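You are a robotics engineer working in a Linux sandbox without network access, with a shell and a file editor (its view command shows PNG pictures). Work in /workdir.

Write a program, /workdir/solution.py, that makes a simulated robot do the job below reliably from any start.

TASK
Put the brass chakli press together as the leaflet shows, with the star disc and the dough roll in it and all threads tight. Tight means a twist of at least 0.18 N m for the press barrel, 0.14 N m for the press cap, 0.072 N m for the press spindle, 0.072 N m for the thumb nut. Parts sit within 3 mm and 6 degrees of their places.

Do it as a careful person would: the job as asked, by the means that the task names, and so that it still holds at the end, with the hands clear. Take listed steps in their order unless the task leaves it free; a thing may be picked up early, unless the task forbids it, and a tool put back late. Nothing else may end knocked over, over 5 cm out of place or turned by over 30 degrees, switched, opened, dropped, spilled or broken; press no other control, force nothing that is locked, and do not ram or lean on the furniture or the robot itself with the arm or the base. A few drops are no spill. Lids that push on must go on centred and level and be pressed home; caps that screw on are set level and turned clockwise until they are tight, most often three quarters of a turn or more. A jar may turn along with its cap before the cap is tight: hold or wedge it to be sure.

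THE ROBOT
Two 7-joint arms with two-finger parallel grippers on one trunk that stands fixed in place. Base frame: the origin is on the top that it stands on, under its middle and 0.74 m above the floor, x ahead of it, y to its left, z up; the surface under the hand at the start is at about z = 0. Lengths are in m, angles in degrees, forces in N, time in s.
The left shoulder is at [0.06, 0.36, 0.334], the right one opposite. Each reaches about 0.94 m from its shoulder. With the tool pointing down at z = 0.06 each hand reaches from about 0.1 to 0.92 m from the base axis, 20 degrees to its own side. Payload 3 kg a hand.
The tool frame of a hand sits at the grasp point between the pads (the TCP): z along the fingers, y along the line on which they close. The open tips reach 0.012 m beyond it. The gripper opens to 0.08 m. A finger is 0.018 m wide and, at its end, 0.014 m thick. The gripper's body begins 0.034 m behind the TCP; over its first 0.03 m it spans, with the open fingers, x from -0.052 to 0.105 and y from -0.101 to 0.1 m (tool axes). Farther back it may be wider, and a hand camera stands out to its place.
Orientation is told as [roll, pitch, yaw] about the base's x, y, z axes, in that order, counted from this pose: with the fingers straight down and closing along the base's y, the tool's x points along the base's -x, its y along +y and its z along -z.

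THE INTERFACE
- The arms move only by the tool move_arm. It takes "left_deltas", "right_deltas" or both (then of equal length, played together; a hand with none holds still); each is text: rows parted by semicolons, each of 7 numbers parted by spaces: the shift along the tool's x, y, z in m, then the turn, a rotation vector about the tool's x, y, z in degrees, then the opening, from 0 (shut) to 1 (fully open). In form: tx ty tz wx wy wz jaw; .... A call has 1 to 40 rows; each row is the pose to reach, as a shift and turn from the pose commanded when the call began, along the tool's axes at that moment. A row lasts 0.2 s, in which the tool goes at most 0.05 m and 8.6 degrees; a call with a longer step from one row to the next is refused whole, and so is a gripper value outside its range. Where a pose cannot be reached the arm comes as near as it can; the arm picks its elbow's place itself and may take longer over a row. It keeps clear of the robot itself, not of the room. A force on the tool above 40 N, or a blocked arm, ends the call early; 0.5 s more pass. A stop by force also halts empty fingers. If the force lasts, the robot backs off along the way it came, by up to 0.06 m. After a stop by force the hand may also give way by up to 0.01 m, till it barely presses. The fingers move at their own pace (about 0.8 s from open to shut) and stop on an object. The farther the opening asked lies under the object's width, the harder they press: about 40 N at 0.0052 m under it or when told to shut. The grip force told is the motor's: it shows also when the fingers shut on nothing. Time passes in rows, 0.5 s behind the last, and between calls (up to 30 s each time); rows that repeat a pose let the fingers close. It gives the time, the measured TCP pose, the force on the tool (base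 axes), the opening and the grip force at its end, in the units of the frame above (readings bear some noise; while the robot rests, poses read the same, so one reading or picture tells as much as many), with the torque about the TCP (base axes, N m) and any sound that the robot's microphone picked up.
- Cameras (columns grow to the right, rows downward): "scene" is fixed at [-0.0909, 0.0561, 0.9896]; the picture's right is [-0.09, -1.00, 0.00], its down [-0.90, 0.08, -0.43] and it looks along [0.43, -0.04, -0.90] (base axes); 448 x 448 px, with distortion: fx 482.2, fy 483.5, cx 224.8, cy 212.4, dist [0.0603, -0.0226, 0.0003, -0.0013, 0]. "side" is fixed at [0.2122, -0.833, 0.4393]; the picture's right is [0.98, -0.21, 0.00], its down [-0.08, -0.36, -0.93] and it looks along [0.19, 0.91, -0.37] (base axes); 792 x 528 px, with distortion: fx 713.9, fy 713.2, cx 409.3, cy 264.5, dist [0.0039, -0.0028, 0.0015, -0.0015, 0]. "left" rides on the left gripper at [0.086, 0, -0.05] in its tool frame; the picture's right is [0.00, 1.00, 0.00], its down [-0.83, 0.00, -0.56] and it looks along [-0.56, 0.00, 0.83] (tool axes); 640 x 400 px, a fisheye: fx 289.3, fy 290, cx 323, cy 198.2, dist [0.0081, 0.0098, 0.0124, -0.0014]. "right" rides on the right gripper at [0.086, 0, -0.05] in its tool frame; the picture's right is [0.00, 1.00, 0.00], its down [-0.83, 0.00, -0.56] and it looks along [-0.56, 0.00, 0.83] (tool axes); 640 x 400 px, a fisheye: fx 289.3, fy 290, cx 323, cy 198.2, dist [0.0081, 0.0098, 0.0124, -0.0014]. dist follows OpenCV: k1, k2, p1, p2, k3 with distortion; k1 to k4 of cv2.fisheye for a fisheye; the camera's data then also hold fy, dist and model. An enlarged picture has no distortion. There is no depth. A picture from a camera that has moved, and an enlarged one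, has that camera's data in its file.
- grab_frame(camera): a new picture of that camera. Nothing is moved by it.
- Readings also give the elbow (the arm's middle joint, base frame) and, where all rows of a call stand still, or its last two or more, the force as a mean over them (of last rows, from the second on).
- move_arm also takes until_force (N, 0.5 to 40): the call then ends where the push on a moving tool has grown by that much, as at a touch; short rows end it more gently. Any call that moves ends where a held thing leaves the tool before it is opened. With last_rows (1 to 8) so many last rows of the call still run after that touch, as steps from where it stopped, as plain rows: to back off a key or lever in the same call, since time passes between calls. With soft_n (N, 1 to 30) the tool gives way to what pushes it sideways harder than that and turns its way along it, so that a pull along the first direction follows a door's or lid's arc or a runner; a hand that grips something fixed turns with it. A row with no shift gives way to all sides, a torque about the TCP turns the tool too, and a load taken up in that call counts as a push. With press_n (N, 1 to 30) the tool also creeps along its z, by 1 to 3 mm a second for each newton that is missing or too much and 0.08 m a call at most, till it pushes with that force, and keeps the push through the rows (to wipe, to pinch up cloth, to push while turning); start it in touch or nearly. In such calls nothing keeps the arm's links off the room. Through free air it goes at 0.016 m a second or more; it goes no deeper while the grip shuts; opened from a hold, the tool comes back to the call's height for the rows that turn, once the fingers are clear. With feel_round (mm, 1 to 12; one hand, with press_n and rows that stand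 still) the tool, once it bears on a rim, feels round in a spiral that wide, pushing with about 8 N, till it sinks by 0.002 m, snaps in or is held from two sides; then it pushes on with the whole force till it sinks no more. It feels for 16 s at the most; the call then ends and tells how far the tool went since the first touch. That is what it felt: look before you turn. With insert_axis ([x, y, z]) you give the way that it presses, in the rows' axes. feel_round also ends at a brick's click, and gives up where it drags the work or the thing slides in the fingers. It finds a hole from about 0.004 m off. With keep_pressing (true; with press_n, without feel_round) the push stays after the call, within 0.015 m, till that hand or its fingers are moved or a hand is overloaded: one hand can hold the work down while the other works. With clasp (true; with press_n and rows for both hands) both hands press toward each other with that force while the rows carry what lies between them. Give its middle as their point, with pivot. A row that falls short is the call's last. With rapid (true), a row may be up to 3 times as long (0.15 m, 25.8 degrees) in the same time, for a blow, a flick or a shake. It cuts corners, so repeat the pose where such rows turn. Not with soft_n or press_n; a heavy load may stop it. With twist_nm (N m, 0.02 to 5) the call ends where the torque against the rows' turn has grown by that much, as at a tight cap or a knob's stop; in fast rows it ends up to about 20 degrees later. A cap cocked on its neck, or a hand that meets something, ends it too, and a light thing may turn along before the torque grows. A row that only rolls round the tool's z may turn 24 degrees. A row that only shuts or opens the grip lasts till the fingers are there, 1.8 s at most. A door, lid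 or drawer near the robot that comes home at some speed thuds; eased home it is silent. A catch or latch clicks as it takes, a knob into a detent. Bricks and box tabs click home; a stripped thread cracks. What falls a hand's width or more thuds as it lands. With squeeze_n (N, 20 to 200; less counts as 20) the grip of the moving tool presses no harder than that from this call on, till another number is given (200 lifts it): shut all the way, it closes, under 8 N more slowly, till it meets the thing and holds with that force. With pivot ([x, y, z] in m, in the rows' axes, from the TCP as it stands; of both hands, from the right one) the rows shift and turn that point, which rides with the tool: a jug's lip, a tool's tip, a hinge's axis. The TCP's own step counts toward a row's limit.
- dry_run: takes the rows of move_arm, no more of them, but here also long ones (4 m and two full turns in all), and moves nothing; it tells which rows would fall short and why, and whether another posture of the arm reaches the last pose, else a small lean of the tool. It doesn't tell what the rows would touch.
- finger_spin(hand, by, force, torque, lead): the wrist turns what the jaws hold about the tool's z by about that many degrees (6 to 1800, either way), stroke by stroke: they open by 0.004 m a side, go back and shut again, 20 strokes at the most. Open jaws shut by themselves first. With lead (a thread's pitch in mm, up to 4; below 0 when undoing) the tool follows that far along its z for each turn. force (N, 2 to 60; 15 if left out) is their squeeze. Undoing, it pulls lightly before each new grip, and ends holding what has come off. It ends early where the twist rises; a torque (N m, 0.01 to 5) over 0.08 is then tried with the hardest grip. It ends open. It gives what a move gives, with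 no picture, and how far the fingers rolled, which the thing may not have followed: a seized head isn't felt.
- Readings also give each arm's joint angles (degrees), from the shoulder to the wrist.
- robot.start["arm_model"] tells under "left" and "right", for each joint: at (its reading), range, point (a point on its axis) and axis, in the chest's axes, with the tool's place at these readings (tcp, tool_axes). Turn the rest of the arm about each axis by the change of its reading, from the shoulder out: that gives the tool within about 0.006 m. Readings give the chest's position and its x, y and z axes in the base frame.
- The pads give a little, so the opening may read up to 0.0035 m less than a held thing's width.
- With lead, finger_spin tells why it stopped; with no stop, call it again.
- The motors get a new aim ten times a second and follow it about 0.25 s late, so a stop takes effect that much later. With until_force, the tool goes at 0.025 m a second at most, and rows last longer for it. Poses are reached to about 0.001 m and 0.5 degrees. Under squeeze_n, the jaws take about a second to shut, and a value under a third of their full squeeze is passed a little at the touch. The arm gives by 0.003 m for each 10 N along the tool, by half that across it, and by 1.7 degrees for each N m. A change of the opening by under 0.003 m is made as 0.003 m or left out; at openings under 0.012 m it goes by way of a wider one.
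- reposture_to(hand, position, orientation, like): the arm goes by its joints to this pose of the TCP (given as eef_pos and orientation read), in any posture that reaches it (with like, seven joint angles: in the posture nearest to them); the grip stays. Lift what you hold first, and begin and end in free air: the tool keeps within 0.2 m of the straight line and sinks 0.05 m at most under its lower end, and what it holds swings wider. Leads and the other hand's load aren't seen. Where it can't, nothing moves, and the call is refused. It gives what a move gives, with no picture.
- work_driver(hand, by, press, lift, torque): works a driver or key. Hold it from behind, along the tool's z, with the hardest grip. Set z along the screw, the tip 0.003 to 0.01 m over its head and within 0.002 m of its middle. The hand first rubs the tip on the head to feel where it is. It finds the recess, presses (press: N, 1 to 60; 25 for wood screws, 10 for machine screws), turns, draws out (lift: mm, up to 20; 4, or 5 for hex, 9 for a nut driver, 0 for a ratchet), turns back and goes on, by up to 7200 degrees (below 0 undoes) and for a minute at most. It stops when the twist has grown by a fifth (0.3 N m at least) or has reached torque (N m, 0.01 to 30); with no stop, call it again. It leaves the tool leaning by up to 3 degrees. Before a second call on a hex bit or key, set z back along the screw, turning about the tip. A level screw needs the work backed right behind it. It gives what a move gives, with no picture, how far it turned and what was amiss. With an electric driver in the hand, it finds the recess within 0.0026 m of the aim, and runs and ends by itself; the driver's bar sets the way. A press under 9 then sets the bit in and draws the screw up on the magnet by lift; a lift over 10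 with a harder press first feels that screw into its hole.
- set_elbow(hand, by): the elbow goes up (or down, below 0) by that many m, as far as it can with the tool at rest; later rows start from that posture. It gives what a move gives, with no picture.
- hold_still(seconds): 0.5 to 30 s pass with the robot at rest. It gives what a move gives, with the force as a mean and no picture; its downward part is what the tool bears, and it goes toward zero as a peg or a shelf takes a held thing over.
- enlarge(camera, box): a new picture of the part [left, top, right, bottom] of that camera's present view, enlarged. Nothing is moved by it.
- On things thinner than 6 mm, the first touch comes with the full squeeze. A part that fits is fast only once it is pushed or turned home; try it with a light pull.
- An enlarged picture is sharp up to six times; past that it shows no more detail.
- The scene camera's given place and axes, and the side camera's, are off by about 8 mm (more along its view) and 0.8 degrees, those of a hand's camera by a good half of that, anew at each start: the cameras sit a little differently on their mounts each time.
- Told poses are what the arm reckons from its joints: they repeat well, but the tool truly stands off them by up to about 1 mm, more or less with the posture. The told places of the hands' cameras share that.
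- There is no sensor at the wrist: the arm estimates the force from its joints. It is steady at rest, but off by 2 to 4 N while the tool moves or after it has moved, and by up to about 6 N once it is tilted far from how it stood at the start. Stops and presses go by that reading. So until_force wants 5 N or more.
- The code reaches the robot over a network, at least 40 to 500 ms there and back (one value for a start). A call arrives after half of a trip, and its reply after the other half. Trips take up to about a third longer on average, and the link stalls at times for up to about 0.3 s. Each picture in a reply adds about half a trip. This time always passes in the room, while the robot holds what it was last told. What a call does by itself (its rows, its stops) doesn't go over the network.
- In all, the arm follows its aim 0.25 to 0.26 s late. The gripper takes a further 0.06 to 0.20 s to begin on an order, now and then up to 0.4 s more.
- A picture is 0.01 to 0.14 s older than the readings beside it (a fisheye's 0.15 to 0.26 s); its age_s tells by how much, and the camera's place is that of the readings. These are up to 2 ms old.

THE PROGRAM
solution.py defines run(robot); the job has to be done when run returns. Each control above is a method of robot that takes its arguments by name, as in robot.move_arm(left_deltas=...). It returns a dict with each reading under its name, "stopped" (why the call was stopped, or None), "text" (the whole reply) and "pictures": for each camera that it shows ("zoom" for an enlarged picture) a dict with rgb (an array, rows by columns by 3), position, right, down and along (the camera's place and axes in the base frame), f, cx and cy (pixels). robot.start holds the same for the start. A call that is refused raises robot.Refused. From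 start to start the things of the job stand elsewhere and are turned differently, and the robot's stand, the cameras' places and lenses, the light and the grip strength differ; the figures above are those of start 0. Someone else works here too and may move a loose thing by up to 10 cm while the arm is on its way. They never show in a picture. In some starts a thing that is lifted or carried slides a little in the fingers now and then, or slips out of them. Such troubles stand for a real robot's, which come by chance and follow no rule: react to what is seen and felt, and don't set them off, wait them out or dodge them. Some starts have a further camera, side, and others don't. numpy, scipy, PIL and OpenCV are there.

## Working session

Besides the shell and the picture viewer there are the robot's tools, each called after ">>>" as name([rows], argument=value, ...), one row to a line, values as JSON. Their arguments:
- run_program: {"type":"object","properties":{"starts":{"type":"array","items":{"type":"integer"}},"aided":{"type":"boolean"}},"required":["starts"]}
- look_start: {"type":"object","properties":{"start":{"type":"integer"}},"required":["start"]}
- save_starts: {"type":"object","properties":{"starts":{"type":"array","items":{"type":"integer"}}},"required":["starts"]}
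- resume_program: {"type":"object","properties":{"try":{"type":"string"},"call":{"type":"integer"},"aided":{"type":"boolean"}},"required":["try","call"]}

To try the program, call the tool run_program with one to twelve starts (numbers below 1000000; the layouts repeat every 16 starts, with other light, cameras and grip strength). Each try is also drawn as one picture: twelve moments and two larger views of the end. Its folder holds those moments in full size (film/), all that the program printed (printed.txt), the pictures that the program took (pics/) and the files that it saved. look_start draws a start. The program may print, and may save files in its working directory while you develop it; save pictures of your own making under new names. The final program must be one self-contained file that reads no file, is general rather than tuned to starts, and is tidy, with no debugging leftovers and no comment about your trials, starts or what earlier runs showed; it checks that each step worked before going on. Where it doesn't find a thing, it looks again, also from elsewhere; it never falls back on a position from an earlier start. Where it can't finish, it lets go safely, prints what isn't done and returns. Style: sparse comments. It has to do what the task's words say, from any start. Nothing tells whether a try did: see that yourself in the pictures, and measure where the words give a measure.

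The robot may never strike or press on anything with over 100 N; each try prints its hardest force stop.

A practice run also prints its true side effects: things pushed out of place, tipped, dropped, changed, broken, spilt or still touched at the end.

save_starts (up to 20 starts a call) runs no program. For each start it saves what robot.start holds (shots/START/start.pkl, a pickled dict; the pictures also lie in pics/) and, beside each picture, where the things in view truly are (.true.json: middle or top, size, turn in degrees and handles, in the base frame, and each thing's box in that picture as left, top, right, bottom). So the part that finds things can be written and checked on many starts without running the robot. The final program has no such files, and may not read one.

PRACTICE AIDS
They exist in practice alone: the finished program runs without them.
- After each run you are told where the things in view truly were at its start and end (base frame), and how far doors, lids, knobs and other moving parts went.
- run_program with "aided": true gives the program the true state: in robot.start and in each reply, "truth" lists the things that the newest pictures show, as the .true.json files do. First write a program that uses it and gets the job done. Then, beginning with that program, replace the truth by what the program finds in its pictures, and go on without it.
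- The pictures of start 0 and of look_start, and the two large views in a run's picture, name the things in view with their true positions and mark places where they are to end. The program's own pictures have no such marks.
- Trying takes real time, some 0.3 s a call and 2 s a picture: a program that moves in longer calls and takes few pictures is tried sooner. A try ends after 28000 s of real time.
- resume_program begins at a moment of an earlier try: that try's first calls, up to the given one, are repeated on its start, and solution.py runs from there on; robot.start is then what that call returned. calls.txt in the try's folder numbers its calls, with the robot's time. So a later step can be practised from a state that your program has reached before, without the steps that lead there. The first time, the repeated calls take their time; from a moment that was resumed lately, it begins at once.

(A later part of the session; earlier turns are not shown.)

```bash
cd /workdir && cat src/g_motion.py src/h_grips.py
```

```text
# ---------------------------------------------------------------- keeping clear

def hand_balls(gap):
    """The gripper as balls (x, y, z, radius) in the tool's frame; the pads come first."""
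    half = gap / 2 / MM
    pads = [(x, side * (half + y), z, 3) for side in (-1, 1) for x in (-6, 0, 6) for y in (3, 11) for z in (9, 2, -5)]
    rest = [(x, side * (half + y), z, 7) for side in (-1, 1) for x in (-4, 4)
            for y, z in ((13, -13), (15, -21), (10, -29), (20, -29))]
    rest += [(x, y, -44, 10) for x in (-12, 12) for y in range(-91, 92, 14)]
    rest += [(x, y, z, 18) for y in range(-84, 85, 21) for z in (-55, -78, -100)
             for x in (np.interp(abs(y), (16, 84), (-34, -12)), np.interp(abs(y), (40, 84), (17, 11)))]
    rest += [(93, 0, -61, 25), (62, 0, -78, 12), (42, 0, -85, 12), (-40, 35, -135, 28), (-40, -35, -135, 28)]
    return np.array(pads + rest) * MM


PAD_BALLS = 36
POST = np.array([(0.02, 0, 0.04, 0.07), (0.035, 0, 0.09, 0.05)] + [(0, 0, z, 0.045) for z in np.arange(0.12, 0.9, 0.04)])


def between(points, radii, balls):
    squares = np.sum(points ** 2, -1)[..., None] + np.sum(balls[:, :3] ** 2, -1) - 2 * points @ balls[:, :3].T
    return (np.sqrt(np.maximum(squares, 0)) - balls[:, 3]).min(axis=-1) - radii


class Room:
    """What is known to stand on the table, and the ways round it."""

    def __init__(self, hands):
        self.hands = hands
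        self.leaflet = None
        self.boards, self.stands, self.things, self.press = [], [], [], []
        feet = [(*hand.arm.shoulder[:2], z, 0.104) for hand in hands for z in np.arange(0.0, 0.19, 0.03)]
        self.solid = np.vstack([POST, feet] + [hand.arm.column for hand in hands])
        self.barred = {hand: [] for hand in hands}
        self.setbacks, self.dice = 0, np.random.default_rng(0)

    def whim(self, size=None):
        """A chance cost, so that what has failed is not done again in just the same way."""
        return 0.5 * min(self.setbacks, 3) * self.dice.random(size)

    def workers(self):
        """The hands that can work at the press, each with a handicap: near its shoulder an arm folds up too far."""
        apart = {hand: norm((self.press[0].where[:3, 3] - hand.arm.shoulder)[:2]) for hand in self.hands}
        return {hand: 3 * ramp(distance, 0.45, 0.33) for hand, distance in apart.items() if distance > 0.33}

    def clearance(self, points, radii, skip=(), floor=True, extra=None):
        """The least distance of each set of balls from the table, the robot's trunk and all things.

        An extra thing stands in for the known one of its shape.
        """
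        radii = np.broadcast_to(radii, points.shape[:-1])
        room = np.minimum(points[..., 2] - radii if floor else np.inf, between(points, radii, self.solid))
        if self.leaflet is not None:
            unseen_corner = np.maximum(0.38 - points[..., 0], 0.55 - np.abs(points[..., 1]))
            behind_leaflet = self.leaflet.middle[0] + 0.09 - points[..., 0]
            room = np.minimum(room, np.minimum(unseen_corner, behind_leaflet) - radii)
        things = [t for t in self.things if extra is None or t.shape is not extra.shape]
        for thing in [self.leaflet, *self.boards, *self.stands, *things, extra, *self.press]:
            if thing is not None and thing.shape not in skip:
                near = norm(points - thing.middle) - radii < thing.shape.reach + 0.1
                room[near] = np.minimum(room[near], thing.distance(points[near]) - radii[near])
        return room.min(axis=-1)

    def tool_clearance(self, tools, gap, load=None, **options):
        balls = hand_balls(gap)
        if load is not None:
            points = apply(load.where, load.shape.points[::9])
            balls = np.vstack([balls, np.column_stack([points, np.zeros(len(points))])])
        tools = np.asarray(tools)
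        return np.concatenate([self.clearance(balls[:, :3] @ part[:, :3, :3].transpose(0, 2, 1) + part[:, None, :3, 3],
                                              balls[:, 3], **options) for part in np.array_split(tools, len(tools) // 200 + 1)])

    def arm_clearance(self, hand, postures, planning=False):
        """How far an arm stays from the room, itself and the other arm, which plans take as parked."""
        arm, other = hand.arm, hand.other
        idle = PARKED if planning else other.joints
        links, tools = arm.balls(postures), arm.forward(postures)
        balls = hand_balls(FULL_GAP)[PAD_BALLS::3]
        palm = balls[:, :3] @ tools[:, :3, :3].transpose(0, 2, 1) + tools[:, None, :3, 3]
        outer = arm.link_of > 3
        room = self.clearance(links[:, outer], arm.radii[outer])
        room = np.minimum(room, between(links, arm.radii, POST).min(axis=1))
        neighbour = np.vstack([np.c_[other.arm.balls(idle)[0], other.arm.radii],
                               np.c_[apply(other.arm.forward(idle)[0], balls[:, :3]), balls[:, 3]]])
        for points, radii in ((links, arm.radii), (palm, balls[:, 3])):
            room = np.minimum(room, between(points, radii, neighbour).min(axis=1) - 0.012)
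        for posture in self.barred[hand]:
            room = np.where(np.abs(postures - posture).max(axis=1) < 4, -1, room)
        inner = slice(0, 10)
        own = norm(palm[:, :, None] - links[:, None, inner]) - balls[:, 3, None] - arm.radii[inner]
        return np.minimum(room, own.min(axis=(1, 2)))

    def postures(self, hand, paths, near=None):
        """For each path of tool poses the easiest clear postures along it, and a cost (inf where there are none)."""
        paths = np.asarray(paths)
        q, cost = hand.arm.postures(paths[:, 0])
        kinds = cost.shape[1]
        q, cost = q.reshape(-1, 7), cost.ravel()
        if near is not None:
            cost = cost + norm((q - near) * (1, 1, 1, 1, 1, 1, 0.4)) / 150
        along = np.repeat(q[:, None], paths.shape[1], axis=1)
        for k in range(paths.shape[1]):
            live = np.flatnonzero(np.isfinite(cost))
            if len(live) == 0:
                break
            if k:
                along[live, k], reached = hand.arm.solve(paths[live // kinds, k], along[live, k - 1], rounds=8)
                fine = reached & (hand.arm.margin(along[live, k]).min(axis=1) > 2.5)
                cost[live] += np.where(fine, np.maximum(0, hand.arm.strain(along[live, k]) - cost[live]), np.inf)
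            room = self.arm_clearance(hand, along[live, k], planning=True)
            cost[live] += np.where(room > 0.004, 1 - ramp(room, 0.004, 0.03), np.inf)
        best = cost.reshape(-1, kinds).argmin(axis=1) + kinds * np.arange(len(paths))
        return along[best], cost[best]

    def passable(self, hand, a, b, margin):
        count = int(np.abs(b - a).max() / 2.5) + 2
        postures = np.linspace(a, b, count)
        tools = hand.arm.forward(postures)
        places = tools[:, :3, 3]
        needed = np.minimum(margin + 0.1 * norm(places - places[0]), margin + 0.1 * norm(places - places[-1]))
        return bool(places[:, 2].min() > min(places[0, 2], places[-1, 2], 0.35) - 0.02
                    and np.all(self.tool_clearance(tools, hand.opening, hand.load) >= np.minimum(needed, 0.025))
                    and np.all(self.arm_clearance(hand, postures) >= min(margin, 0.002)))

    def route(self, hand, goal):
        """Postures that lead to the goal without a touch, by the shortest of some ways."""
        start = hand.joints
        ends = hand.arm.forward(np.array([start, goal]))
        margin = min(0.008, self.tool_clearance(ends, hand.opening, hand.load).min() - 0.002,
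                     self.arm_clearance(hand, np.array([start, goal])).min() - 0.002)
        if self.passable(hand, start, goal, margin):
            return [goal]
        stops = []
        for q, tool in zip((start, goal), ends):
            raised = np.array([shift(z=rise) @ tool for rise in (0.05, 0.12, 0.22)])
            found, reached = hand.arm.solve(raised, np.tile(q, (3, 1)), 0.5, 20)
            stops.append([q] + list(found[reached]))
        middle = ends[:, :3, 3].mean(axis=0)
        spots = [(x, y, z) for x in (0.3, 0.42) for y in (middle[1], *ends[:, 1, 3]) for z in (0.3, 0.42)]
        found, cost = self.postures(hand, [[pointing_down(spot, 0)] for spot in spots])
        overhead = [np.append(q[0, :6], (start[6] + goal[6]) / 2) for q in found[np.isfinite(cost)]]
        overhead.append(PARKED)
        ways = [[start, a, *via, b, goal] for a in stops[0] for b in stops[1] for via in [[]] + [[q] for q in overhead]]
        tested = {}
        for way in sorted(ways, key=lambda w: sum(d + 25 * (d > 0) for d in np.abs(np.diff(w, axis=0)).max(axis=1))):
            legs = [(a, b) for a, b in zip(way, way[1:]) if a is not b]
            for a, b in legs:
                if (id(a), id(b)) not in tested:
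                    tested[id(a), id(b)] = self.passable(hand, a, b, margin)
                if not tested[id(a), id(b)]:
                    break
            else:
                return [b for _, b in legs]
        raise Trouble(f"no clear way for the {hand.name} arm")

    def drive(self, hand, goal):
        if np.abs(goal - hand.joints).max() > (3.0 if goal is PARKED else 0.3):
            for posture in self.route(hand, goal):
                try:
                    hand.repose(posture)
                except Trouble:
                    self.barred[hand] += [posture] * (posture is not PARKED)
                    raise

    def travel(self, hand, goal):
        self.drive(hand.other, PARKED)
        self.drive(hand, goal)

    def look(self, hand, points, margin):
        holders = [t for t in self.stands if t.shape is HOLDER]
        return hand.look(points, margin, [*self.things, *self.press, *holders])

    def circle(self, hand, tools, swing):
        """Two clear postures at the lowest of some tool poses, with the wrist rolled between them, or None."""
        paths = np.array([[tool @ turn(EZ, roll) for roll in (0, swing / 2, swing)] for tool in tools])
        near = self.tool_clearance(paths.reshape(-1, 4, 4), hand.opening, hand.load)
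        paths = paths[near.reshape(-1, 3).min(axis=1) > 0.012]
        if len(paths):
            postures, cost = self.postures(hand, paths, hand.joints)
            if np.isfinite(cost.min()):
                return postures[np.argmin(cost + 20 * paths[:, 0, 2, 3] + self.whim(len(cost))), [0, 2]]
        return None

    def vantage(self, hand, eyes, target):
        """The easiest clear posture in which the camera looks at the target from one of the given places."""
        tools = np.array([frame(eye, np.subtract(target, eye)) @ turn(EZ, roll) @ turn(EX, -10) @ inverse(LENS)
                          for eye in eyes for roll in range(0, 360, 30)])
        tools = tools[self.tool_clearance(tools, hand.opening, hand.load) > 0.02]
        if len(tools):
            found, cost = self.postures(hand, tools[:, None], hand.joints)
            cost = cost + (angle(tools[:, :3, 2], -EZ) / 45) ** 2
            if np.isfinite(cost.min()):
                return found[cost.argmin(), 0]
        raise Trouble(f"the {hand.name} camera cannot get to look there")


# ---------------------------------------------------------------- choosing grips

@dataclass(eq=False)
class Grip:
    """The tool on a part: turned round the part's axis, then slanted off it about the closing line."""
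    where: np.ndarray
    width: float
    around: float
    slant: float
    back: float


def grips(width, height, slants=(0,), backs=(0,), arounds=range(0, 360, 15), x=0, tip=0):
    return [Grip(shift(x * MM, 0, height * MM) @ turn(EZ, around) @ turn(EY, slant) @ turn(EX, tip)
                 @ pose(axes=TOOL_DOWN) @ shift(z=-back * MM), width * MM, around, slant, back)
            for around in arounds for slant in slants for back in backs]


def either_way(low, high, step=5):
    return sorted({sign * slant for slant in range(low, high + 1, step) for sign in (-1, 1)})


def by_the_ends(length, x=0):
    return [grip for tip in (-90, 90) for grip in grips(length, length / 2, backs=SHALLOW, x=x, tip=tip)]


SKIM = 6.5
SHALLOW = (0, 3, 6, 8.5)
ANY_SLANT = either_way(0, 180, 10)
WORKING_GRIPS = {
    DISC: grips(48, 8) + grips(48, 8, backs=(SKIM,)), BARREL: grips(50, 78), DOUGH: grips(39.5, 48),
    PISTON: grips(14, 29), CAP: grips(22, 27), SPINDLE: grips(18, 79), CRANK: grips(20, 14, arounds=(0,)),
    NUT: grips(23, 14.5),
}
RIGHTING_GRIPS = {
    DISC: [],
    BARREL: grips(50, 74, either_way(25, 70)) + grips(50, 16, either_way(110, 155)),
    DOUGH: grips(40.5, 31, either_way(0, 75)),
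    PISTON: grips(14, 24, either_way(0, 110), SHALLOW),
    CAP: grips(58, 7, either_way(0, 180), SHALLOW) + grips(22, 22, either_way(0, 60), SHALLOW),
    SPINDLE: grips(18, 76, either_way(25, 75), SHALLOW),
    CRANK: grips(17.5, 30, either_way(0, 130), SHALLOW, x=60),
    NUT: grips(23, 9, either_way(0, 180), SHALLOW),
}
SHIFTING_GRIPS = {
    DISC: [],
    BARREL: [grip for height in (14, 30, 45, 60, 76) for grip in grips(50, height, ANY_SLANT, (0, 4, 7))],
    DOUGH: grips(40.5, 25, ANY_SLANT, SHALLOW) + by_the_ends(49.6),
    PISTON: grips(14, 20, ANY_SLANT, SHALLOW) + grips(43, 1.5, ANY_SLANT, SHALLOW) + by_the_ends(32.5),
    CAP: grips(58, 7, ANY_SLANT, SHALLOW) + grips(22, 22, ANY_SLANT, SHALLOW),
    SPINDLE: grips(18, 76, ANY_SLANT, SHALLOW) + grips(9.8, 56, ANY_SLANT, SHALLOW),
    CRANK: (grips(17.5, 30, ANY_SLANT, SHALLOW, x=60) + grips(20, 6, ANY_SLANT, SHALLOW, (0, 180))
            + by_the_ends(8, x=30)),
    NUT: grips(23, 9, ANY_SLANT, SHALLOW) + grips(23, 13, ANY_SLANT, SHALLOW) + by_the_ends(17),
}
MAY_LEAN = {BARREL: 5, DOUGH: 10, PISTON: 25, CAP: 25, SPINDLE: 0, CRANK: 20, NUT: 20, DISC: 0}
APPROACH = 0.05


@dataclass
class Pick:
    cost: float
    grip: Grip
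    opening: float
    hand: Hand = None
    postures: np.ndarray = None


def tidy_frame(thing):
    """Gives a round part the frame whose x points highest, so that grips square to the table are among its grips."""
    if not thing.shape.turned:
        return thing
    where = thing.where
    if thing.shape is DOUGH and where[2, 2] < -0.5:
        where = flipped(thing).where
    return replace(thing, where=frame(where[:3, 3], where[:3, 2], EZ if abs(where[2, 2]) < 0.97 else EX))


def level(thing):
    return thing.turned(np.cross(thing.where[:3, 2], EZ), lean(thing.where))


def flipped(thing):
    middle = shift(z=thing.shape.height / 2)
    return replace(thing, where=thing.where @ middle @ turn(EX, 180) @ inverse(middle))


def clear_picks(room, thing, choice):
    """The grips that the open hand can get to without a touch, the best first."""
    air = airborne(room.boards, thing)
    thing = thing.moved(shift(z=-air * (abs(air) < 0.003)))
    choice = [g for g in choice if thing.where[2] @ g.where[:, 2] < -0.45 and abs(thing.where[2] @ g.where[:, 1]) < 0.55]
    picks = []
    for spare, extra in ((0.016, 0.0), (0.008, 0.8)):
        for width in {g.width for g in choice}:
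            group, opening = [g for g in choice if g.width == width], min(width + spare, FULL_GAP)
            tools = np.array([thing.where @ g.where for g in group])
            near = np.full(len(group), np.inf)
            for back in (0, 0.015, 0.03, APPROACH):
                live = np.flatnonzero(near > 0.0012)
                if len(live):
                    open_hand = tools[live] @ shift(z=-back)
                    near[live] = np.minimum(near[live], room.tool_clearance(open_hand, opening, extra=thing))
            picks += [Pick(g.back / 6 + extra + 2 * (1 - ramp(d, 0.001, 0.007)) + 3 * abs(t[2, 1]) + (t[2, 2] + 1), g, opening)
                      for g, d, t in zip(group, near, tools) if d > 0.0012]
    return sorted(picks, key=lambda p: p.cost)


def reachable_picks(room, thing, picks, hands):
    """The picks with the hand and the postures for each, the best first. hands tells each hand's handicap."""
    found = []
    for hand, handicap in hands.items() if picks else ():
        tools = [thing.where @ p.grip.where for p in picks]
        postures, costs = room.postures(hand, [[t @ shift(z=-APPROACH), t, shift(z=0.07) @ t] for t in tools])
        found += [replace(p, cost=p.cost + cost + handicap + room.whim(), hand=hand, postures=q)
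                  for p, q, cost in zip(picks, postures, costs) if np.isfinite(cost)]
    return sorted(found, key=lambda p: p.cost)


def sampled(picks, batch):
    """One of four batches, each with some of the best picks and some from all over the rest."""
    return picks[batch:32:4] + picks[32 + batch::max(4, len(picks) // 32)]


def grounded(shape, where):
    """The same pose with the part's middle over the origin and its lowest point at z = 0."""
    middle = apply(where, shape.middle)
    return shift(-middle[0], -middle[1], -apply(where, shape.points)[:, 2].min()) @ where


def way_to_set_down(thing, grip, tilt):
    """A pose in which the part can be let go with the hand clear of a flat top, and its cost.

    The pose is near to the given tilt; without one, the part keeps its own.
    """
    balls = hand_balls(min(grip.width + 0.016, FULL_GAP))
    best = None, np.inf
    for leaning in range(0, 1 if tilt is None else MAY_LEAN[thing.shape] + 1, 5):
        aim = thing.where if tilt is None else turn(EY, -np.sign(grip.slant) * (tilt + leaning)) @ turn(EZ, -grip.around)
        where = grounded(thing.shape, aim)
        tool = where @ grip.where
        drop = max(0.0, 0.0025 - np.min(apply(tool, balls[:, :3])[:, 2] - balls[:, 3]))
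        cost = leaning / 8 + drop / 0.003
        if tool[2, 2] < -0.4 and drop < (0.002 if thing.shape in (BARREL, DOUGH) else 0.005) and cost < best[1]:
            best = shift(z=drop) @ where, cost
    return best


def free_spots(room, shape, upright):
    """Level places with room round them to set a part down and take it again from above."""
    if shape is SPINDLE and upright:
        spots = np.array([t.where[:3, 3] for t in room.stands if t.shape is HOLDER]).reshape(-1, 3)
        return spots, np.zeros(len(spots))
    spots = np.array([(x, y, 0.0) for x in np.arange(0.17, 0.45, 0.02) for y in np.arange(-0.36, 0.37, 0.02)])
    spread = norm((shape.points - shape.middle)[:, :2]).max() if upright else shape.reach
    heights = ground(room.boards, spots[:, None] + ring_of(12, spread + 0.008))
    spots[:, 2] = heights[:, 0]
    space = room.clearance(spots[:, None] + (0, 0, 0.02), 0.0, [BOARD, shape], floor=False) - spread
    handy = [np.abs(norm((spots - hand.arm.shoulder)[:, :2]) - 0.52) < 0.18 for hand in room.workers()]
    keep = (np.ptp(heights, axis=1) == 0) & (space > 0.02) & np.any(handy, axis=0)
    return spots[keep], 2 * (1 - ramp(space[keep], 0.02, 0.07))


def plan_set_down(room, pick, thing, where):
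    """Places at which the held part can be set down in that pose, the best first, each with its cost and postures."""
    spots, costs = free_spots(room, thing.shape, lean(where) < 45)
    costs = costs + 4 * norm(spots - thing.middle) + 6 * np.maximum(0, norm(spots[:, :2] - (0.3, 0)) - 0.15)
    order = np.argsort(costs)[:36]
    places = np.array([pose(spots[k]) @ turn(EZ, yaw) @ where for k in order for yaw in range(0, 360, 30)])
    if not len(places):
        return []
    tools = places @ pick.grip.where
    near = np.minimum(*(room.tool_clearance(tools @ shift(z=-back), pick.opening, skip=[thing.shape]) for back in (0, APPROACH)))
    start = thing.where @ pick.grip.where
    swing = norm(rotvec(start[:3, :3].T @ tools[:, :3, :3]))
    costs = np.where(near > 0.0015, np.repeat(costs[order], 12) + 2 * (1 - ramp(near, 0.002, 0.012)) + 0.3 * swing, np.inf)
    costs = costs.reshape(-1, 12)
    best = [12 * spot + yaw for yaw in range(12) for spot in np.argsort(costs[:, yaw])[[0, len(costs) // 4]]
            if np.isfinite(costs[spot, yaw])]
    if not best:
        return []
    paths = [[shift(z=APPROACH) @ tools[k], tools[k], tools[k] @ shift(z=-APPROACH)] for k in best]
    postures, strain = room.postures(pick.hand, paths, pick.postures[-1])
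    total = costs.ravel()[best] + strain
    return [(total[k], places[best[k]], postures[k]) for k in np.argsort(total) if np.isfinite(total[k])]


def settled(room, thing):
    """How a part comes to rest when it is let go."""
    thing = level(thing) if lean(thing.where) < 45 else thing
    return tidy_frame(thing.moved(shift(z=ground(room.boards, thing.middle) - thing.points[:, 2].min())))


def working_pick(room, thing, hands):
    """The best grip for working a part that stands upright into the press, or None."""
    workers = dict.fromkeys(hands, 3.0) if thing.shape is DISC else {}
    workers.update(room.workers())
    hands = {hand: cost + workers[hand] for hand, cost in hands.items() if hand in workers}
    picks = clear_picks(room, thing, WORKING_GRIPS[thing.shape]) if lean(thing.where) < 35 else []
    for batch in (picks[:24], picks[24:]):
        for pick in reachable_picks(room, thing, batch, hands):
            return pick
    return None


def moves(room, thing, hands, choice, tilt):
    """Ways to take a part and set it down at a tilt: the part, the pick, the place and the postures there."""
    things = [thing] + [tidy_frame(flipped(thing))] * int(thing.shape is DOUGH and abs(thing.where[2, 2]) < 0.5)
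    options = []
    for variant in things:
        picks, ways = clear_picks(room, variant, choice), {}
        for pick in picks:
            ways[pick.grip] = ways.get(pick.grip) or way_to_set_down(variant, pick.grip, tilt)
            pick.cost += ways[pick.grip][1]
        options.append((variant, sorted((p for p in picks if np.isfinite(p.cost)), key=lambda p: p.cost), ways))
    for batch in range(4):
        found = [(variant, pick, ways[pick.grip][0]) for variant, picks, ways in options
                 for pick in reachable_picks(room, variant, sampled(picks, batch), hands)]
        plans = []
        for variant, pick, where in sorted(found, key=lambda f: f[1].cost)[:8]:
            places = plan_set_down(room, pick, variant, where)
            if places:
                plans.append((pick.cost + places[0][0], variant, pick, places))
            if len(plans) == 3:
                break
        if plans:
            _, variant, pick, places = min(plans, key=lambda p: p[0])
            yield from ((variant, pick, place, postures) for _, place, postures in places[:12:2])


def plan_move(room, thing, hands):
    """A move that stands the part upright, or else one after which that can be done."""
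    shape, both = thing.shape, dict.fromkeys(room.hands, 0.0)
    kinds = [(RIGHTING_GRIPS, 0)] + [(RIGHTING_GRIPS, 90)] * int(lean(thing.where) > 120) + [(SHIFTING_GRIPS, None)]
    doubtful = []
    for choice, tilt in kinds:
        for plan in moves(room, thing, hands, choice[shape], tilt):
            then = settled(room, Thing(shape, plan[2]))
            if lean(then.where) < 45:
                leads_on = working_pick(room, then, both)
            else:
                leads_on = any(moves(room, then, both, RIGHTING_GRIPS[shape], 90 * (lean(then.where) > 120)))
            if leads_on:
                return plan
            doubtful.append(plan)
    if not doubtful:
        raise Trouble(f"the {shape.name} cannot be taken where it lies")
    return doubtful[0]
```

```bash
cd /workdir && cat src/i_job.py
```

```text
# ---------------------------------------------------------------- knowing the table

LOOSE = (DISC, BARREL, DOUGH, PISTON, CAP, SPINDLE, CRANK, NUT)
SURVEY_EYES = ((0.33, 0.42, 0.44), (0.5, 0.22, 0.44), (0.3, 0.02, 0.44))
ON_TABLE = ((0.02, 0.02, 0.0003), 0.05)
CLOSING_IN = np.r_[COARSE, FINE[3:]]


def spot_ring(views, low, high):
    """The likeliest place of the empty ring in each view, with a score."""
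    found = []
    for view in views:
        plan = Plan([view], low, high, 3 * MM)
        found += plan.peaks([plan.match(RING, np.eye(4), [0.007], "brass", 0.006)], [np.eye(4)], 1, 0.03)
    return found


def variants(thing):
    """Other ways in which a part could lie and look much the same from afar."""
    shape, foot = thing.shape, thing.points[:, 2].min()
    if shape in (NUT, CRANK):
        rests = [(rest, yaw) for rest in shape.rests()
                 for yaw in ([0] if shape.turned and abs(rest[2, 2]) > 0.99 else range(0, 360, 60 if shape.turned else 180))]
        base = shift(*thing.middle[:2], foot) @ turn(EZ, heading(thing.where))
        return [thing] + [Thing(shape, base @ turn(EZ, yaw) @ rest) for rest, yaw in rests]
    return [thing]


def best_fit(fits):
    return max(fits, key=lambda t: t.quality)


class Scout:
    """Finds the things on the table and keeps track of them."""

    def __init__(self, robot):
        readings = dict(robot.start)
        self.hands = [Hand(robot, name, readings) for name in HANDS]
        self.hands[0].other, self.hands[1].other = self.hands[::-1]
        self.room = Room(self.hands)
        self.busy = self.hands[0]

    def clear_the_view(self):
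        for hand in self.hands:
            hand.opening = FULL_GAP
            hand.move(shift(z=max(0.0, 0.38 - hand.tool[2, 3])) @ hand.tool, pace=0.04)
        for hand in sorted(self.hands, key=lambda h: -h.side * h.tool[1, 3]):
            self.room.drive(hand, PARKED)

    def survey(self, hand, wide=None, out=0.22):
        """Views of one side of the table, from other places after each setback."""
        room, views, target = self.room, [], (0.3, hand.side * out, 0)
        for x, y, z in SURVEY_EYES:
            eye = np.array((x, hand.side * (y + out - 0.22), z)) + 0.04 * room.whim(3) - 0.04 * room.whim(3)
            room.travel(hand, room.vantage(hand, [eye], target))
            hand.rest()
            views.append(hand.look(target, 0.25))
            if wide is not None:
                wide.append(hand.look(target, 1.0))
        return views

    def calibrate(self, hand, far):
        """Learns how the camera sits on the hand from views of the ring."""
        seen = spot_ring(far, (0.1, -0.3), (0.46, 0.36))
        if not seen:
            raise Trouble("the ring is not in sight")
        place, views = max(seen, key=lambda s: s[0])[1][:3, 3], []
        for offset in ((0.03, hand.side * 0.07, 0.24), (0, 0, 0.125)):
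            postures, cost = self.room.postures(hand, [[pointing_down(place + offset, -hand.side * 90)]])
            if not np.isfinite(cost[0]):
                raise Trouble(f"the {hand.name} hand cannot get over the ring")
            for roll in (-90, 0, 90)[::1 if not views else -1]:
                self.room.travel(hand, np.append(postures[0, 0, :6], hand.arm.easy[6] + roll))
                hand.rest()
                views.append(hand.look(place + (0, 0, 0.007), 0.05))
            seen = [where[:3, 3] for score, where in spot_ring(views, place[:2] - 0.06, place[:2] + 0.06) if score > 0.6]
            if len(seen) < len(views):
                raise Trouble("the ring is not where it was")
            place = np.mean(seen, axis=0)
        hand.mount = np.eye(4)
        ring = fit(Thing(RING, pose(place)), views, np.r_[12 * MM, COARSE], ON_TABLE, 0.15 * MM, calibrate=True)
        ring = fit(Thing(RING_FACE, ring.where), views, FINE[2:], ON_TABLE, 0.15 * MM, calibrate=True)
        if ring.quality < 0.55:
            raise Trouble("the views of the ring do not agree")
        return Thing(RING, shift(*ring.where[:2, 3]), ring.quality)

    def take_stock(self, views, shapes):
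        room = self.room
        plan = Plan(views, (0.07, -0.5), (0.56, 0.56), 2.5 * MM)
        plan.explain([room.leaflet, *room.press])
        found, chosen, wanted = [], [], [*shapes, DISC, DISC]
        for sought in (LOOSE[:-2], [CRANK], [NUT], LOOSE):
            for shape in sought:
                if wanted.count(shape) > sum(t.shape is shape and t.quality > 0.6 for t in chosen):
                    found += candidates(plan, shape, room.boards)
            chosen = choose(found, wanted, room.press)
            plan.explain([t for t in chosen if t.quality > 0.6])
            for view in views:
                view.others = [t for t in chosen if t.quality > 0.6]
        discs = sorted((t for t in chosen if t.shape is DISC), key=lambda t: -open_centre(t, views))
        for k, disc in enumerate(discs):
            if k or DISC not in shapes or open_centre(disc, views) < 0.4:
                disc.shape = SPARE
        room.things = [tidy_frame(t) for t in chosen]

    def get_to_know(self):
        room, near, wide = self.room, [], []
        self.clear_the_view()
        for hand in self.hands:
            views = self.survey(hand, wide)
            learn_colours(hand, views)
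            room.press = [self.calibrate(hand, views)]
            near += views
            self.busy = hand
        room.leaflet, room.boards = find_furniture(wide)
        self.take_stock(near, LOOSE)
        for thing in room.things:
            foot = shift(*thing.where[:2, 3], BOARD.height)
            if thing.shape in (DISC, SPARE) and thing.where[2, 3] > 0.017:
                room.stands.append(Thing(PEDESTAL, foot))
            if thing.shape is SPINDLE and lean(thing.where) < 10:
                room.stands.append(Thing(HOLDER, foot))

    def known(self, shape):
        for thing in self.room.things:
            if thing.shape is shape:
                return thing
        raise Trouble(f"the {shape.name} has not been found")

    def forget(self, shape):
        self.room.things = [t for t in self.room.things if t.shape is not shape]

    def note(self, thing):
        self.forget(thing.shape)
        self.room.things.append(tidy_frame(thing))
        return self.room.things[-1]

    def views_from(self, hand, postures, points, margin):
        self.busy, views = hand, []
        for posture in postures:
            self.room.travel(hand, posture)
            hand.rest()
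            views.append(self.room.look(hand, points(), margin))
        return views

    def close_views(self, hand, thing, margin=0.022):
        room = self.room
        poses = [pointing_down((*thing.middle[:2], thing.top + rise), yaw)
                 for rise in (0.07, 0.12) for yaw in range(0, 360, 40)]
        postures = room.circle(hand, poses, 100)
        if postures is None:
            eyes = thing.middle + np.vstack([ring_of(8, 0.1, 0.17), ring_of(8, 0.12, 0.26)])
            first = room.vantage(hand, eyes, thing.middle)
            taken = (hand.arm.forward(first)[0] @ LENS)[:3, 3]
            postures = first, room.vantage(hand, eyes[norm((eyes - taken)[:, :2]) > 0.1], thing.middle)
        return self.views_from(hand, postures, lambda: thing.points[::5], margin)

    def inspect(self, hand, thing):
        """Measures a part from near by, with the hand that is to take it."""
        views = self.close_views(hand, thing)
        best = best_fit(judge(fit(t, views, CLOSING_IN, (0.01, 20)), views) for t in variants(thing))
        if best.quality < 0.3:
            raise Trouble(f"the {thing.shape.name} is not where it was")
        if best.shape is BARREL and bead_lead(best, views) < 1:
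            best = flipped(best)
        if best.shape is not SPINDLE and lean(best.where) < 6:
            flat = judge(fit(level(best), views, FINE[1:], (0.002, (0.02, 0.02, 5))), views)
            best = flat if flat.quality > best.quality - 0.1 else best
        return self.note(best), views

    def press_top(self):
        """What is built so far, as one thing whose origin is the ring's."""
        ring, *rest = self.room.press
        outer = [t for t in self.room.press if t.shape not in (DISC, DOUGH, PISTON)]
        if len(outer) == 1:
            return Thing(FULL_RING if rest else RING, ring.where.copy())
        shape = stack([(t.shape, t.where[2, 3] - ring.where[2, 3]) for t in outer])
        return Thing(shape, pose(ring.where[:3, 3]) @ turn(EZ, heading(rest[-1].where)))

    def place_press(self, where):
        base = self.room.press[0].where[2, 3]
        for part in self.room.press:
            part.where = where @ shift(z=part.where[2, 3] - base)

    def locate_press(self, views, places=(), wobble=0.15 * MM):
        """Fits the press where it was last seen and at some other places."""
        press, fits = self.press_top(), []
        for place in [press.where, *places]:
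            for yaw in range(0, 360, 360 if press.shape.turned else 15):
                seen = fit(Thing(press.shape, place).spun(yaw), views, CLOSING_IN, ((0.01, 0.01, 0.001), (0.05, 0.05, 10)), wobble)
                fits.append(replace(seen, quality=seen.quality - 0.1 * bool(fits)))
        seen = best_fit(fits)
        if seen.quality < 0.3:
            raise Trouble("the press is not where it was")
        base = ground(self.room.boards, seen.where[:3, 3])
        self.place_press(shift(*seen.where[:2, 3], base) @ turn(EZ, heading(seen.where)))
        return seen

    def search_press(self, views):
        press = self.press_top()
        plan = Plan(views, press.where[:2, 3] - 0.16, press.where[:2, 3] + 0.16, 2.5 * MM)
        heights = [z for z in (0.011, 0.03, 0.06, 0.09) if z < press.shape.height]
        peaks = plan.peaks([plan.match(press.shape, np.eye(4), heights, "brass", 0.006)], [np.eye(4)], 4, 0.03)
        places = [shift(z=ground(self.room.boards, where[:3, 3])) @ where for _, where in peaks]
        self.locate_press(views, places, 0.7 * MM)


# ---------------------------------------------------------------- taking things

LOAD_SLACK = {CRANK: ((0.0007, 0.001, 0.004), (0.7, 1.0, 2.0)), DOUGH: ((0.002, 0.001, 0.004), (0.7, 1.0, 0.7))}


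class Porter(Scout):
    """Picks parts up, and stands those upright that lie otherwise."""

    def plan_pick(self, thing, hands):
        """A working grip if the part stands fit for one, else a plan to move it."""
        hands = {hand: 0.5 * (hand is not self.busy) for hand in hands}
        pick = working_pick(self.room, thing, hands)
        return (thing, pick, None, None) if pick else plan_move(self.room, thing, hands)

    def likely_hand(self, thing):
        if thing.shape is not NUT:
            with contextlib.suppress(Trouble):
                return self.plan_pick(thing, self.hands)[1].hand
        workers = self.room.workers()
        return min(self.hands, key=lambda h: abs(norm((thing.middle - h.arm.shoulder)[:2]) - 0.55) + workers.get(h, 3) / 20)

    def pick_up(self, thing, pick, views):
        room, hand, shape = self.room, pick.hand, thing.shape
        hand.jaws(pick.opening)
        room.travel(hand, pick.postures[0])
        self.busy = hand
        hand.rest()
        view = room.look(hand, thing.points[::5], 0.012)
        again = fit(thing, [view], FINE, (0.002, 1))
        if again.quality < 0.3 or norm(again.middle - thing.middle) > 0.003:
            raise Trouble(f"the {shape.name} is not where it was")
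        tilt = 0.02 if lean(thing.where) < 0.3 else 2
        thing = fit(thing, [view, *views[-2:]], FINE[2:], (0.002, (tilt, tilt, 2)))
        if shape is DISC and pick.grip.back == SKIM:
            hand.creep(thing.where @ pick.grip.where @ shift(z=5 * MM), 5.0)
        elif hand.creep(thing.where @ pick.grip.where):
            raise Trouble(f"the hand met something on its way to the {shape.name}")
        hand.grasp(pick.grip.width, pick.grip.width - 0.0025 if shape is DOUGH else 0)
        hand.load = thing.moved(inverse(hand.tool))
        hand.load.where[1, 3] -= apply(hand.load.where, pick.grip.where[:3, 3])[1]
        self.forget(shape)
        hand.move(shift(z=0.012) @ hand.tool, pace=0.006)
        hand.move(shift(z=0.058) @ hand.tool, pace=0.015)

    def measure_load(self, hand, views):
        slack = LOAD_SLACK.get(hand.load.shape, ((0.004, 0.001, 0.004), (0.7, 5.0, 0.7)))
        load = fit(hand.load, [v.from_tool() for v in views], np.r_[COARSE[1:4], FINE[1:]], slack, 0.05 * MM)
        if load.quality < 0.25:
            raise Trouble(f"the {load.shape.name} is not in the hand as it was")
        hand.load = load

    def set_down(self, hand, place, postures):
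        room = self.room
        room.travel(hand, postures[0])
        hand.rest()
        self.measure_load(hand, [room.look(hand, hand.held.points[::5], 0.012)])
        hand.creep(shift(z=0.6 * MM) @ place @ inverse(hand.load.where), 6.0)
        thing = hand.held
        hand.release(0.014)
        hand.step(shift(z=-APPROACH), pace=0.015)
        self.note(settled(room, thing))

    def put_away(self, hand):
        """Stands the load on a free spot."""
        load = hand.load
        pick = Pick(0, Grip(inverse(load.where), hand.gap, 0, 0, 0), min(hand.gap + 0.014, FULL_GAP), hand, [hand.joints])
        where = grounded(load.shape, level(hand.held).where if lean(hand.held.where) < 45 else hand.held.where)
        places = plan_set_down(self.room, pick, hand.held, where)
        if not places:
            raise Trouble(f"there is no room to put the {load.shape.name} down")
        self.set_down(hand, *places[0][1:])

    def fetch(self, shape):
        """Ends with the part lifted in a working grip."""
        for _ in range(5):
            hand = self.likely_hand(self.known(shape))
            hand.jaws(FULL_GAP)
            thing, views = self.inspect(hand, self.known(shape))
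            thing, pick, place, postures = self.plan_pick(thing, self.hands)
            if pick.hand is not hand:
                pick.hand.jaws(FULL_GAP)
                thing, views = self.inspect(pick.hand, thing)
                thing, pick, place, postures = self.plan_pick(thing, [pick.hand])
            self.pick_up(thing, pick, views)
            if place is None:
                return
            self.set_down(pick.hand, place, postures)
        raise Trouble(f"the {shape.name} will not stand upright")
```

```bash
cd /workdir && cat src/j_build.py
```

```text
# ---------------------------------------------------------------- building the press

@dataclass
class Step:
    """One picture of the leaflet.

    seat and entry are the heights of the part's foot over the ring's, at home and where it first bears;
    a part with no entry falls into place. push presses a thread while it runs and while it is tightened.
    """
    shape: Shape
    seat: float
    entry: float = 0.0
    pitch: float = 0.0
    twist: float = 0.0
    push: tuple = ()


STEPS = (
    Step(DISC, 3 * MM),
    Step(BARREL, 5 * MM, 9 * MM, 2 * MM, 0.18, (20, 28)),
    Step(DOUGH, 5 * MM),
    Step(PISTON, 54.6 * MM),
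    Step(CAP, 85 * MM, 89 * MM, 2 * MM, 0.14, (12, 28)),
    Step(SPINDLE, 88 * MM, 108 * MM, 5 * MM, 0.072, (8, 22)),
    Step(CRANK, 170 * MM, 182 * MM),
    Step(NUT, 182.6 * MM, 188.6 * MM, 1 * MM, 0.072, (6, 22)),
)
STROKE = 240
SURPLUS = 120
TIPS = 12.7 * MM
ATTEMPTS = 8
STILL = np.eye(4)


class Builder(Porter):
    """Puts the parts together."""

    def axis(self, height=0.0):
        return self.room.press[0].where[:3, 3] + (0, 0, height)

    def foot(self, thing):
        return thing.where[2, 3] - self.axis()[2]

    def holding(self, hand, height, yaw):
        """The tool pose that holds the load upright on the axis of the press."""
        local = inverse(hand.load.where)
        return pose(self.axis(height)) @ turn(EZ, yaw - heading(local @ pose(axes=TOOL_DOWN))) @ local

    def lower(self, hand, height, force=6.0):
        return hand.creep(self.holding(hand, height, hand.yaw), force)

    def work_points(self, hand):
        press = self.press_top()
        return np.vstack([press.points[press.points[:, 2] > press.top - 0.04], hand.held.points])[::5]

    def aim(self, hand):
        """Brings the load over the press and measures both."""
        load = hand.load
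        depth = load.points[:, 2].max() - LENS[2, 3]
        radius = norm(load.shape.points[:, :2][load.shape.points[:, 2] < 0.02]).max() if load.shape.turned else 0.012
        rise = np.clip(depth * ((LENS[0, 3] + 0.033) / (LENS[0, 3] - radius) - 1), 0.04, 0.11)
        height = self.press_top().shape.height + rise
        postures = self.room.circle(hand, [self.holding(hand, height, yaw) for yaw in range(0, 360, 20)], 120)
        if postures is None:
            raise Trouble(f"the {hand.name} hand cannot get over the press")
        views = self.views_from(hand, postures, lambda: self.work_points(hand), 0.012)
        self.measure_load(hand, views)
        self.locate_press(views)

    def wind_for(self, hand, low, windings):
        """Rolls the wrist to the first of some windings at which the hand has room at a low pose."""
        tools = [low @ turn(EZ, winding - hand.winding) for winding in windings]
        near = self.room.tool_clearance(tools, hand.opening + 0.012, skip=[t.shape for t in self.room.press])
        if near.max() < 0.002:
            raise Trouble("there is no room for the hand over the press")
        self.room.travel(hand, hand.wound(windings[np.argmax(np.minimum(near, 0.01))]))

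    def come_down(self, hand, step):
        """Lowers the load to just over the press, and looks whether both are still as they were."""
        press = self.press_top()
        windings = [-115] if step.entry else sorted(range(-120, 121, 15), key=lambda w: abs(w - hand.winding))
        height = press.shape.height + 5 * MM
        self.wind_for(hand, self.holding(hand, step.entry or height, hand.yaw), windings)
        if self.lower(hand, height + 3 * MM, 8.0):
            raise Trouble(f"the {step.shape.name} met something over the press")
        hand.rest()
        view = self.room.look(hand, np.vstack([press.points[::5], hand.held.points[::5]]), 0.008)
        seen = fit(press, [view], FINE, (0.002, 0.05))
        if seen.quality < 0.25 or norm(seen.middle - press.middle) > 0.003:
            raise Trouble("the press is not where it was")
        self.measure_load(hand, [view])
        self.lower(hand, height - 2 * MM)

    def drop_in(self, hand, step):
        """Lets the part go with the fingertips just over the rim."""
        height = self.press_top().shape.height + TIPS - hand.load.where[2, 3]
        if self.lower(hand, height, 5.0) and self.foot(hand.held) > height + 4 * MM:
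            raise Trouble(f"the {step.shape.name} does not go in")
        hand.release(0.008)

    def set_on(self, hand, step):
        """Sets the part on the start of its thread, feeling round for it if it lands on the rim."""
        limit = step.entry + 2.2 * MM
        self.lower(hand, step.entry - 4 * MM)
        if self.foot(hand.held) > limit:
            hand.rest()
            self.measure_load(hand, [self.room.look(hand, hand.held.points[::5], 0.008)])
        if self.foot(hand.held) > limit:
            hand.rows([STILL] * 3, press_n=8, feel_round=3)
        if self.foot(hand.held) > limit:
            raise Trouble(f"the {step.shape.name} does not find its thread")

    def slip_on(self, hand, step):
        """Turns the crank under a light push till it finds the square, then rocks it home."""
        self.lower(hand, step.entry - 5 * MM, 5.0)
        for _ in range(9):
            if self.foot(hand.held) < step.entry - 3 * MM:
                break
            hand.strain([turn(EZ, a) for a in np.arange(0, 21, 2.5)], 5)
        else:
            raise Trouble("the crank does not find the square")
        for _ in range(5):
            before = self.foot(hand.held)
            hand.strain([turn(EZ, a) for a in (0, -1.5, -3, -4, -3, -1.5, 0, 1, 0, -1, -1)], 9)
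            if self.foot(hand.held) > before - 0.4 * MM:
                break
        hand.release(0.012)

    def start_thread(self, hand, step):
        """The first stroke goes round the axis of the press, wherever the part sits in the fingers."""
        axis, tool = pose(self.axis()), hand.tool
        arc = [inverse(tool) @ axis @ turn(EZ, -a) @ inverse(axis) @ tool for a in range(8, STROKE + 1, 8)]
        hand.strain([STILL] * 2 + arc, step.push[0])
        part = hand.held
        hand.release(0.012)
        return part

    def tighten(self, hand, step, left):
        """Turns on in short steps; tells whether the twist showed that the thread is home and tight."""
        twists = []
        for turned in range(30, STROKE + 1, 30):
            hand.strain([STILL, STILL, turn(EZ, 15), turn(EZ, 30)], step.push[1])
            twists.append(-hand.roll_torque)
            if turned > left + SURPLUS and len(twists) >= 6 and np.mean(twists[-6:]) > max(step.twist, 0.12):
                return True
        return False

    def screw(self, hand, step, foot, left):
        """Turns a part that stands on its thread, with about so many degrees left, until it is tight.

        The push holds the ring on the table against the twist. Once the thread is home the whole press
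        slips round, at a twist that grows with the push and stays too low to strip anything.
        """
        grip = WORKING_GRIPS[step.shape][0]
        place, tight = self.axis(foot + grip.where[2, 3]), False
        while not tight:
            if left < -5 * STROKE:
                raise Trouble(f"the {step.shape.name} does not get tight")
            hand.roll(-STROKE / 2 - hand.winding, 22.0)
            hand.move(pointing_down(place, hand.yaw), pace=0.01)
            hand.grasp(grip.width)
            if left + SURPLUS > STROKE:
                hand.strain([STILL] * 2 + [turn(EZ, a) for a in range(20, STROKE + 1, 20)], step.push[0])
            else:
                tight = self.tighten(hand, step, left)
            left -= STROKE
            place = np.maximum(hand.tool[:3, 3], (-np.inf, -np.inf, self.axis(step.seat)[2] + grip.where[2, 3]))
            hand.release(0.012)
        self.place_press(shift(*place[:2], self.axis()[2]) @ turn(EZ, heading(self.room.press[0].where)))

    def centre_disc(self, hand):
        """Nudges a disc that lies on the ring's rim into the ring, from all sides."""
        for windings in ((-105, 75, -90, 90), (-15, 0, 15), (-60, 120), (30, 45)):
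            low = pointing_down(self.axis(RING.height + TIPS), hand.yaw)
            hand.jaws(FULL_GAP)
            self.wind_for(hand, low, windings)
            hand.creep(pointing_down(low[:3, 3], hand.yaw), 5.0)
            hand.jaws(0.049)
            hand.jaws(FULL_GAP)
            hand.step(shift(z=-0.08))

    def examine(self, hand, step):
        """Looks at the press from above; gives the part if it stands square on it, at whatever height."""
        shape, press = step.shape, self.press_top()
        part = self.note(Thing(shape, pose(self.axis(step.seat))))
        whole = Thing(stack([(press.shape, 0), (shape, step.seat)]), pose(self.axis()))
        views = self.close_views(hand, whole, 0.012 if shape.turned else 0.04)
        self.forget(shape)
        if shape is DISC:
            star = find_star(views, self.axis())
            return None if star is None else Thing(DISC, pose(star - (0, 0, DISC.height / 2)))
        if shape in (DOUGH, PISTON):
            heights = part.top + np.arange(-12, 12.1, 0.5) * MM
            rim = rim_height(views, self.axis(press.shape.height), 0.0195 if shape is DOUGH else 0.0065, heights)
            return part.moved(shift(z=rim - part.top))
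        starts = [part.moved(shift(z=z)).spun(a) for z in np.arange(0, step.entry - step.seat + 1 * MM, 4 * MM)
                  for a in range(0, 360, 360 if shape.turned else 20)]
        part = best_fit(fit(t, views, CLOSING_IN[2:], (0.003, (0.05, 0.05, 10)), 0.15 * MM) for t in starts)
        return part if part.quality > 0.35 and norm((part.where[:3, 3] - self.axis())[:2]) < 0.005 else None

    def put_on(self, step):
        """Fetches the part and works it into the press."""
        if self.busy.load is None:
            self.fetch(step.shape)
        hand = self.busy
        self.aim(hand)
        self.come_down(hand, step)
        if step.pitch:
            self.set_on(hand, step)
            part = self.start_thread(hand, step)
            self.screw(hand, step, self.foot(part), 360 * (step.entry - step.seat) / step.pitch - STROKE)
        elif step.entry:
            self.slip_on(hand, step)
        else:
            self.drop_in(hand, step)

    def back_off(self, hand):
        """Draws the hand back from whatever it is at; it keeps only what it carries."""
        if hand.load is None:
            hand.release(0.012)
        if hand.tool[2, 3] < 0.26:
            way = shift(z=0.06) @ hand.tool if hand.load else hand.tool @ shift(z=-0.06)
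            hand.move(way, pace=0.015)

    def at_home(self, step, part):
        return part is not None and abs(self.foot(part) - step.seat) < (6 if step.shape is DOUGH else 2.2) * MM

    def go_on_with(self, step):
        """Looks whether the part is on the press already, and finishes it there if it can."""
        hand = self.busy
        part = self.examine(hand, step)
        if part is not None and step.shape is DISC and not self.at_home(step, part):
            self.centre_disc(hand)
            return True
        if part is not None and step.pitch and self.foot(part) < step.entry + 1.5 * MM:
            grip = WORKING_GRIPS[step.shape][0]
            self.place_press(shift(*part.where[:2, 3], self.axis()[2]) @ turn(EZ, heading(self.room.press[0].where)))
            low = pointing_down(self.axis(self.foot(part) + grip.where[2, 3]), hand.yaw)
            hand.jaws(grip.width + 0.012)
            self.wind_for(hand, low, [-115])
            if hand.creep(pointing_down(low[:3, 3], hand.yaw)):
                raise Trouble(f"the hand met something on its way to the {step.shape.name}")
            self.screw(hand, step, self.foot(part), 360 * max(0.0, self.foot(part) - step.seat) / step.pitch)
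            return True
        return self.at_home(step, part)

    def recover(self, step):
        """Finds out afresh where things are; tells whether the part is now thought to be in place."""
        room, hand = self.room, self.busy
        self.back_off(hand)
        if hand.load is not None and room.setbacks % 2:
            self.search_press(self.survey(hand.other, out=0.05))
            self.busy = hand
            return False
        if hand.load is not None:
            self.put_away(hand)
            return False
        if norm(hand.tool[:2, 3] - self.axis()[:2]) < 0.05 and self.go_on_with(step):
            return True
        views = self.survey(hand) + self.survey(hand.other)
        self.search_press(views)
        self.take_stock(views, LOOSE[LOOSE.index(step.shape):])
        return not any(t.shape is step.shape for t in room.things) and self.go_on_with(step)

    def complete(self, step):
        """Does one step of the leaflet, and makes sure of it."""
        room = self.room
        for room.setbacks in range(ATTEMPTS):
            try:
                if not (room.setbacks and self.recover(step)):
                    self.put_on(step)
                self.back_off(self.busy)
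                part = self.examine(self.busy, step)
                if not self.at_home(step, part):
                    raise Trouble(f"the {step.shape.name} is not in its place")
                room.press.append(Thing(step.shape, pose(self.axis(step.seat))))
                self.place_press(pose(self.axis()) @ turn(EZ, heading(part.where)))
                return
            except Trouble as trouble:
                print(f"Setback: {trouble}.")
        raise Trouble(f"the {step.shape.name} could not be fitted")

    def begin(self):
        for self.room.setbacks in range(ATTEMPTS):
            try:
                return self.get_to_know()
            except Trouble as trouble:
                print(f"Setback: {trouble}.")
        raise Trouble("the parts could not be found")

    def finish(self):
        """Puts down whatever is still held and takes both hands away."""
        for act in (self.back_off, self.put_away):
            for hand in self.hands:
                with contextlib.suppress(Trouble):
                    if hand.load is not None or act == self.back_off:
                        act(hand)
        for hand in (self.busy, self.busy.other):
            with contextlib.suppress(Trouble):
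                self.room.drive(hand, PARKED)


def run(robot):
    builder, done = Builder(robot), 0
    try:
        builder.begin()
        for step in STEPS:
            builder.complete(step)
            done += 1
        print("The press is together and its threads are tight.")
    except Trouble as trouble:
        print(f"Stopped, as {trouble}. Not done: {', '.join(step.shape.name for step in STEPS[done:])}.")
    builder.finish()
```

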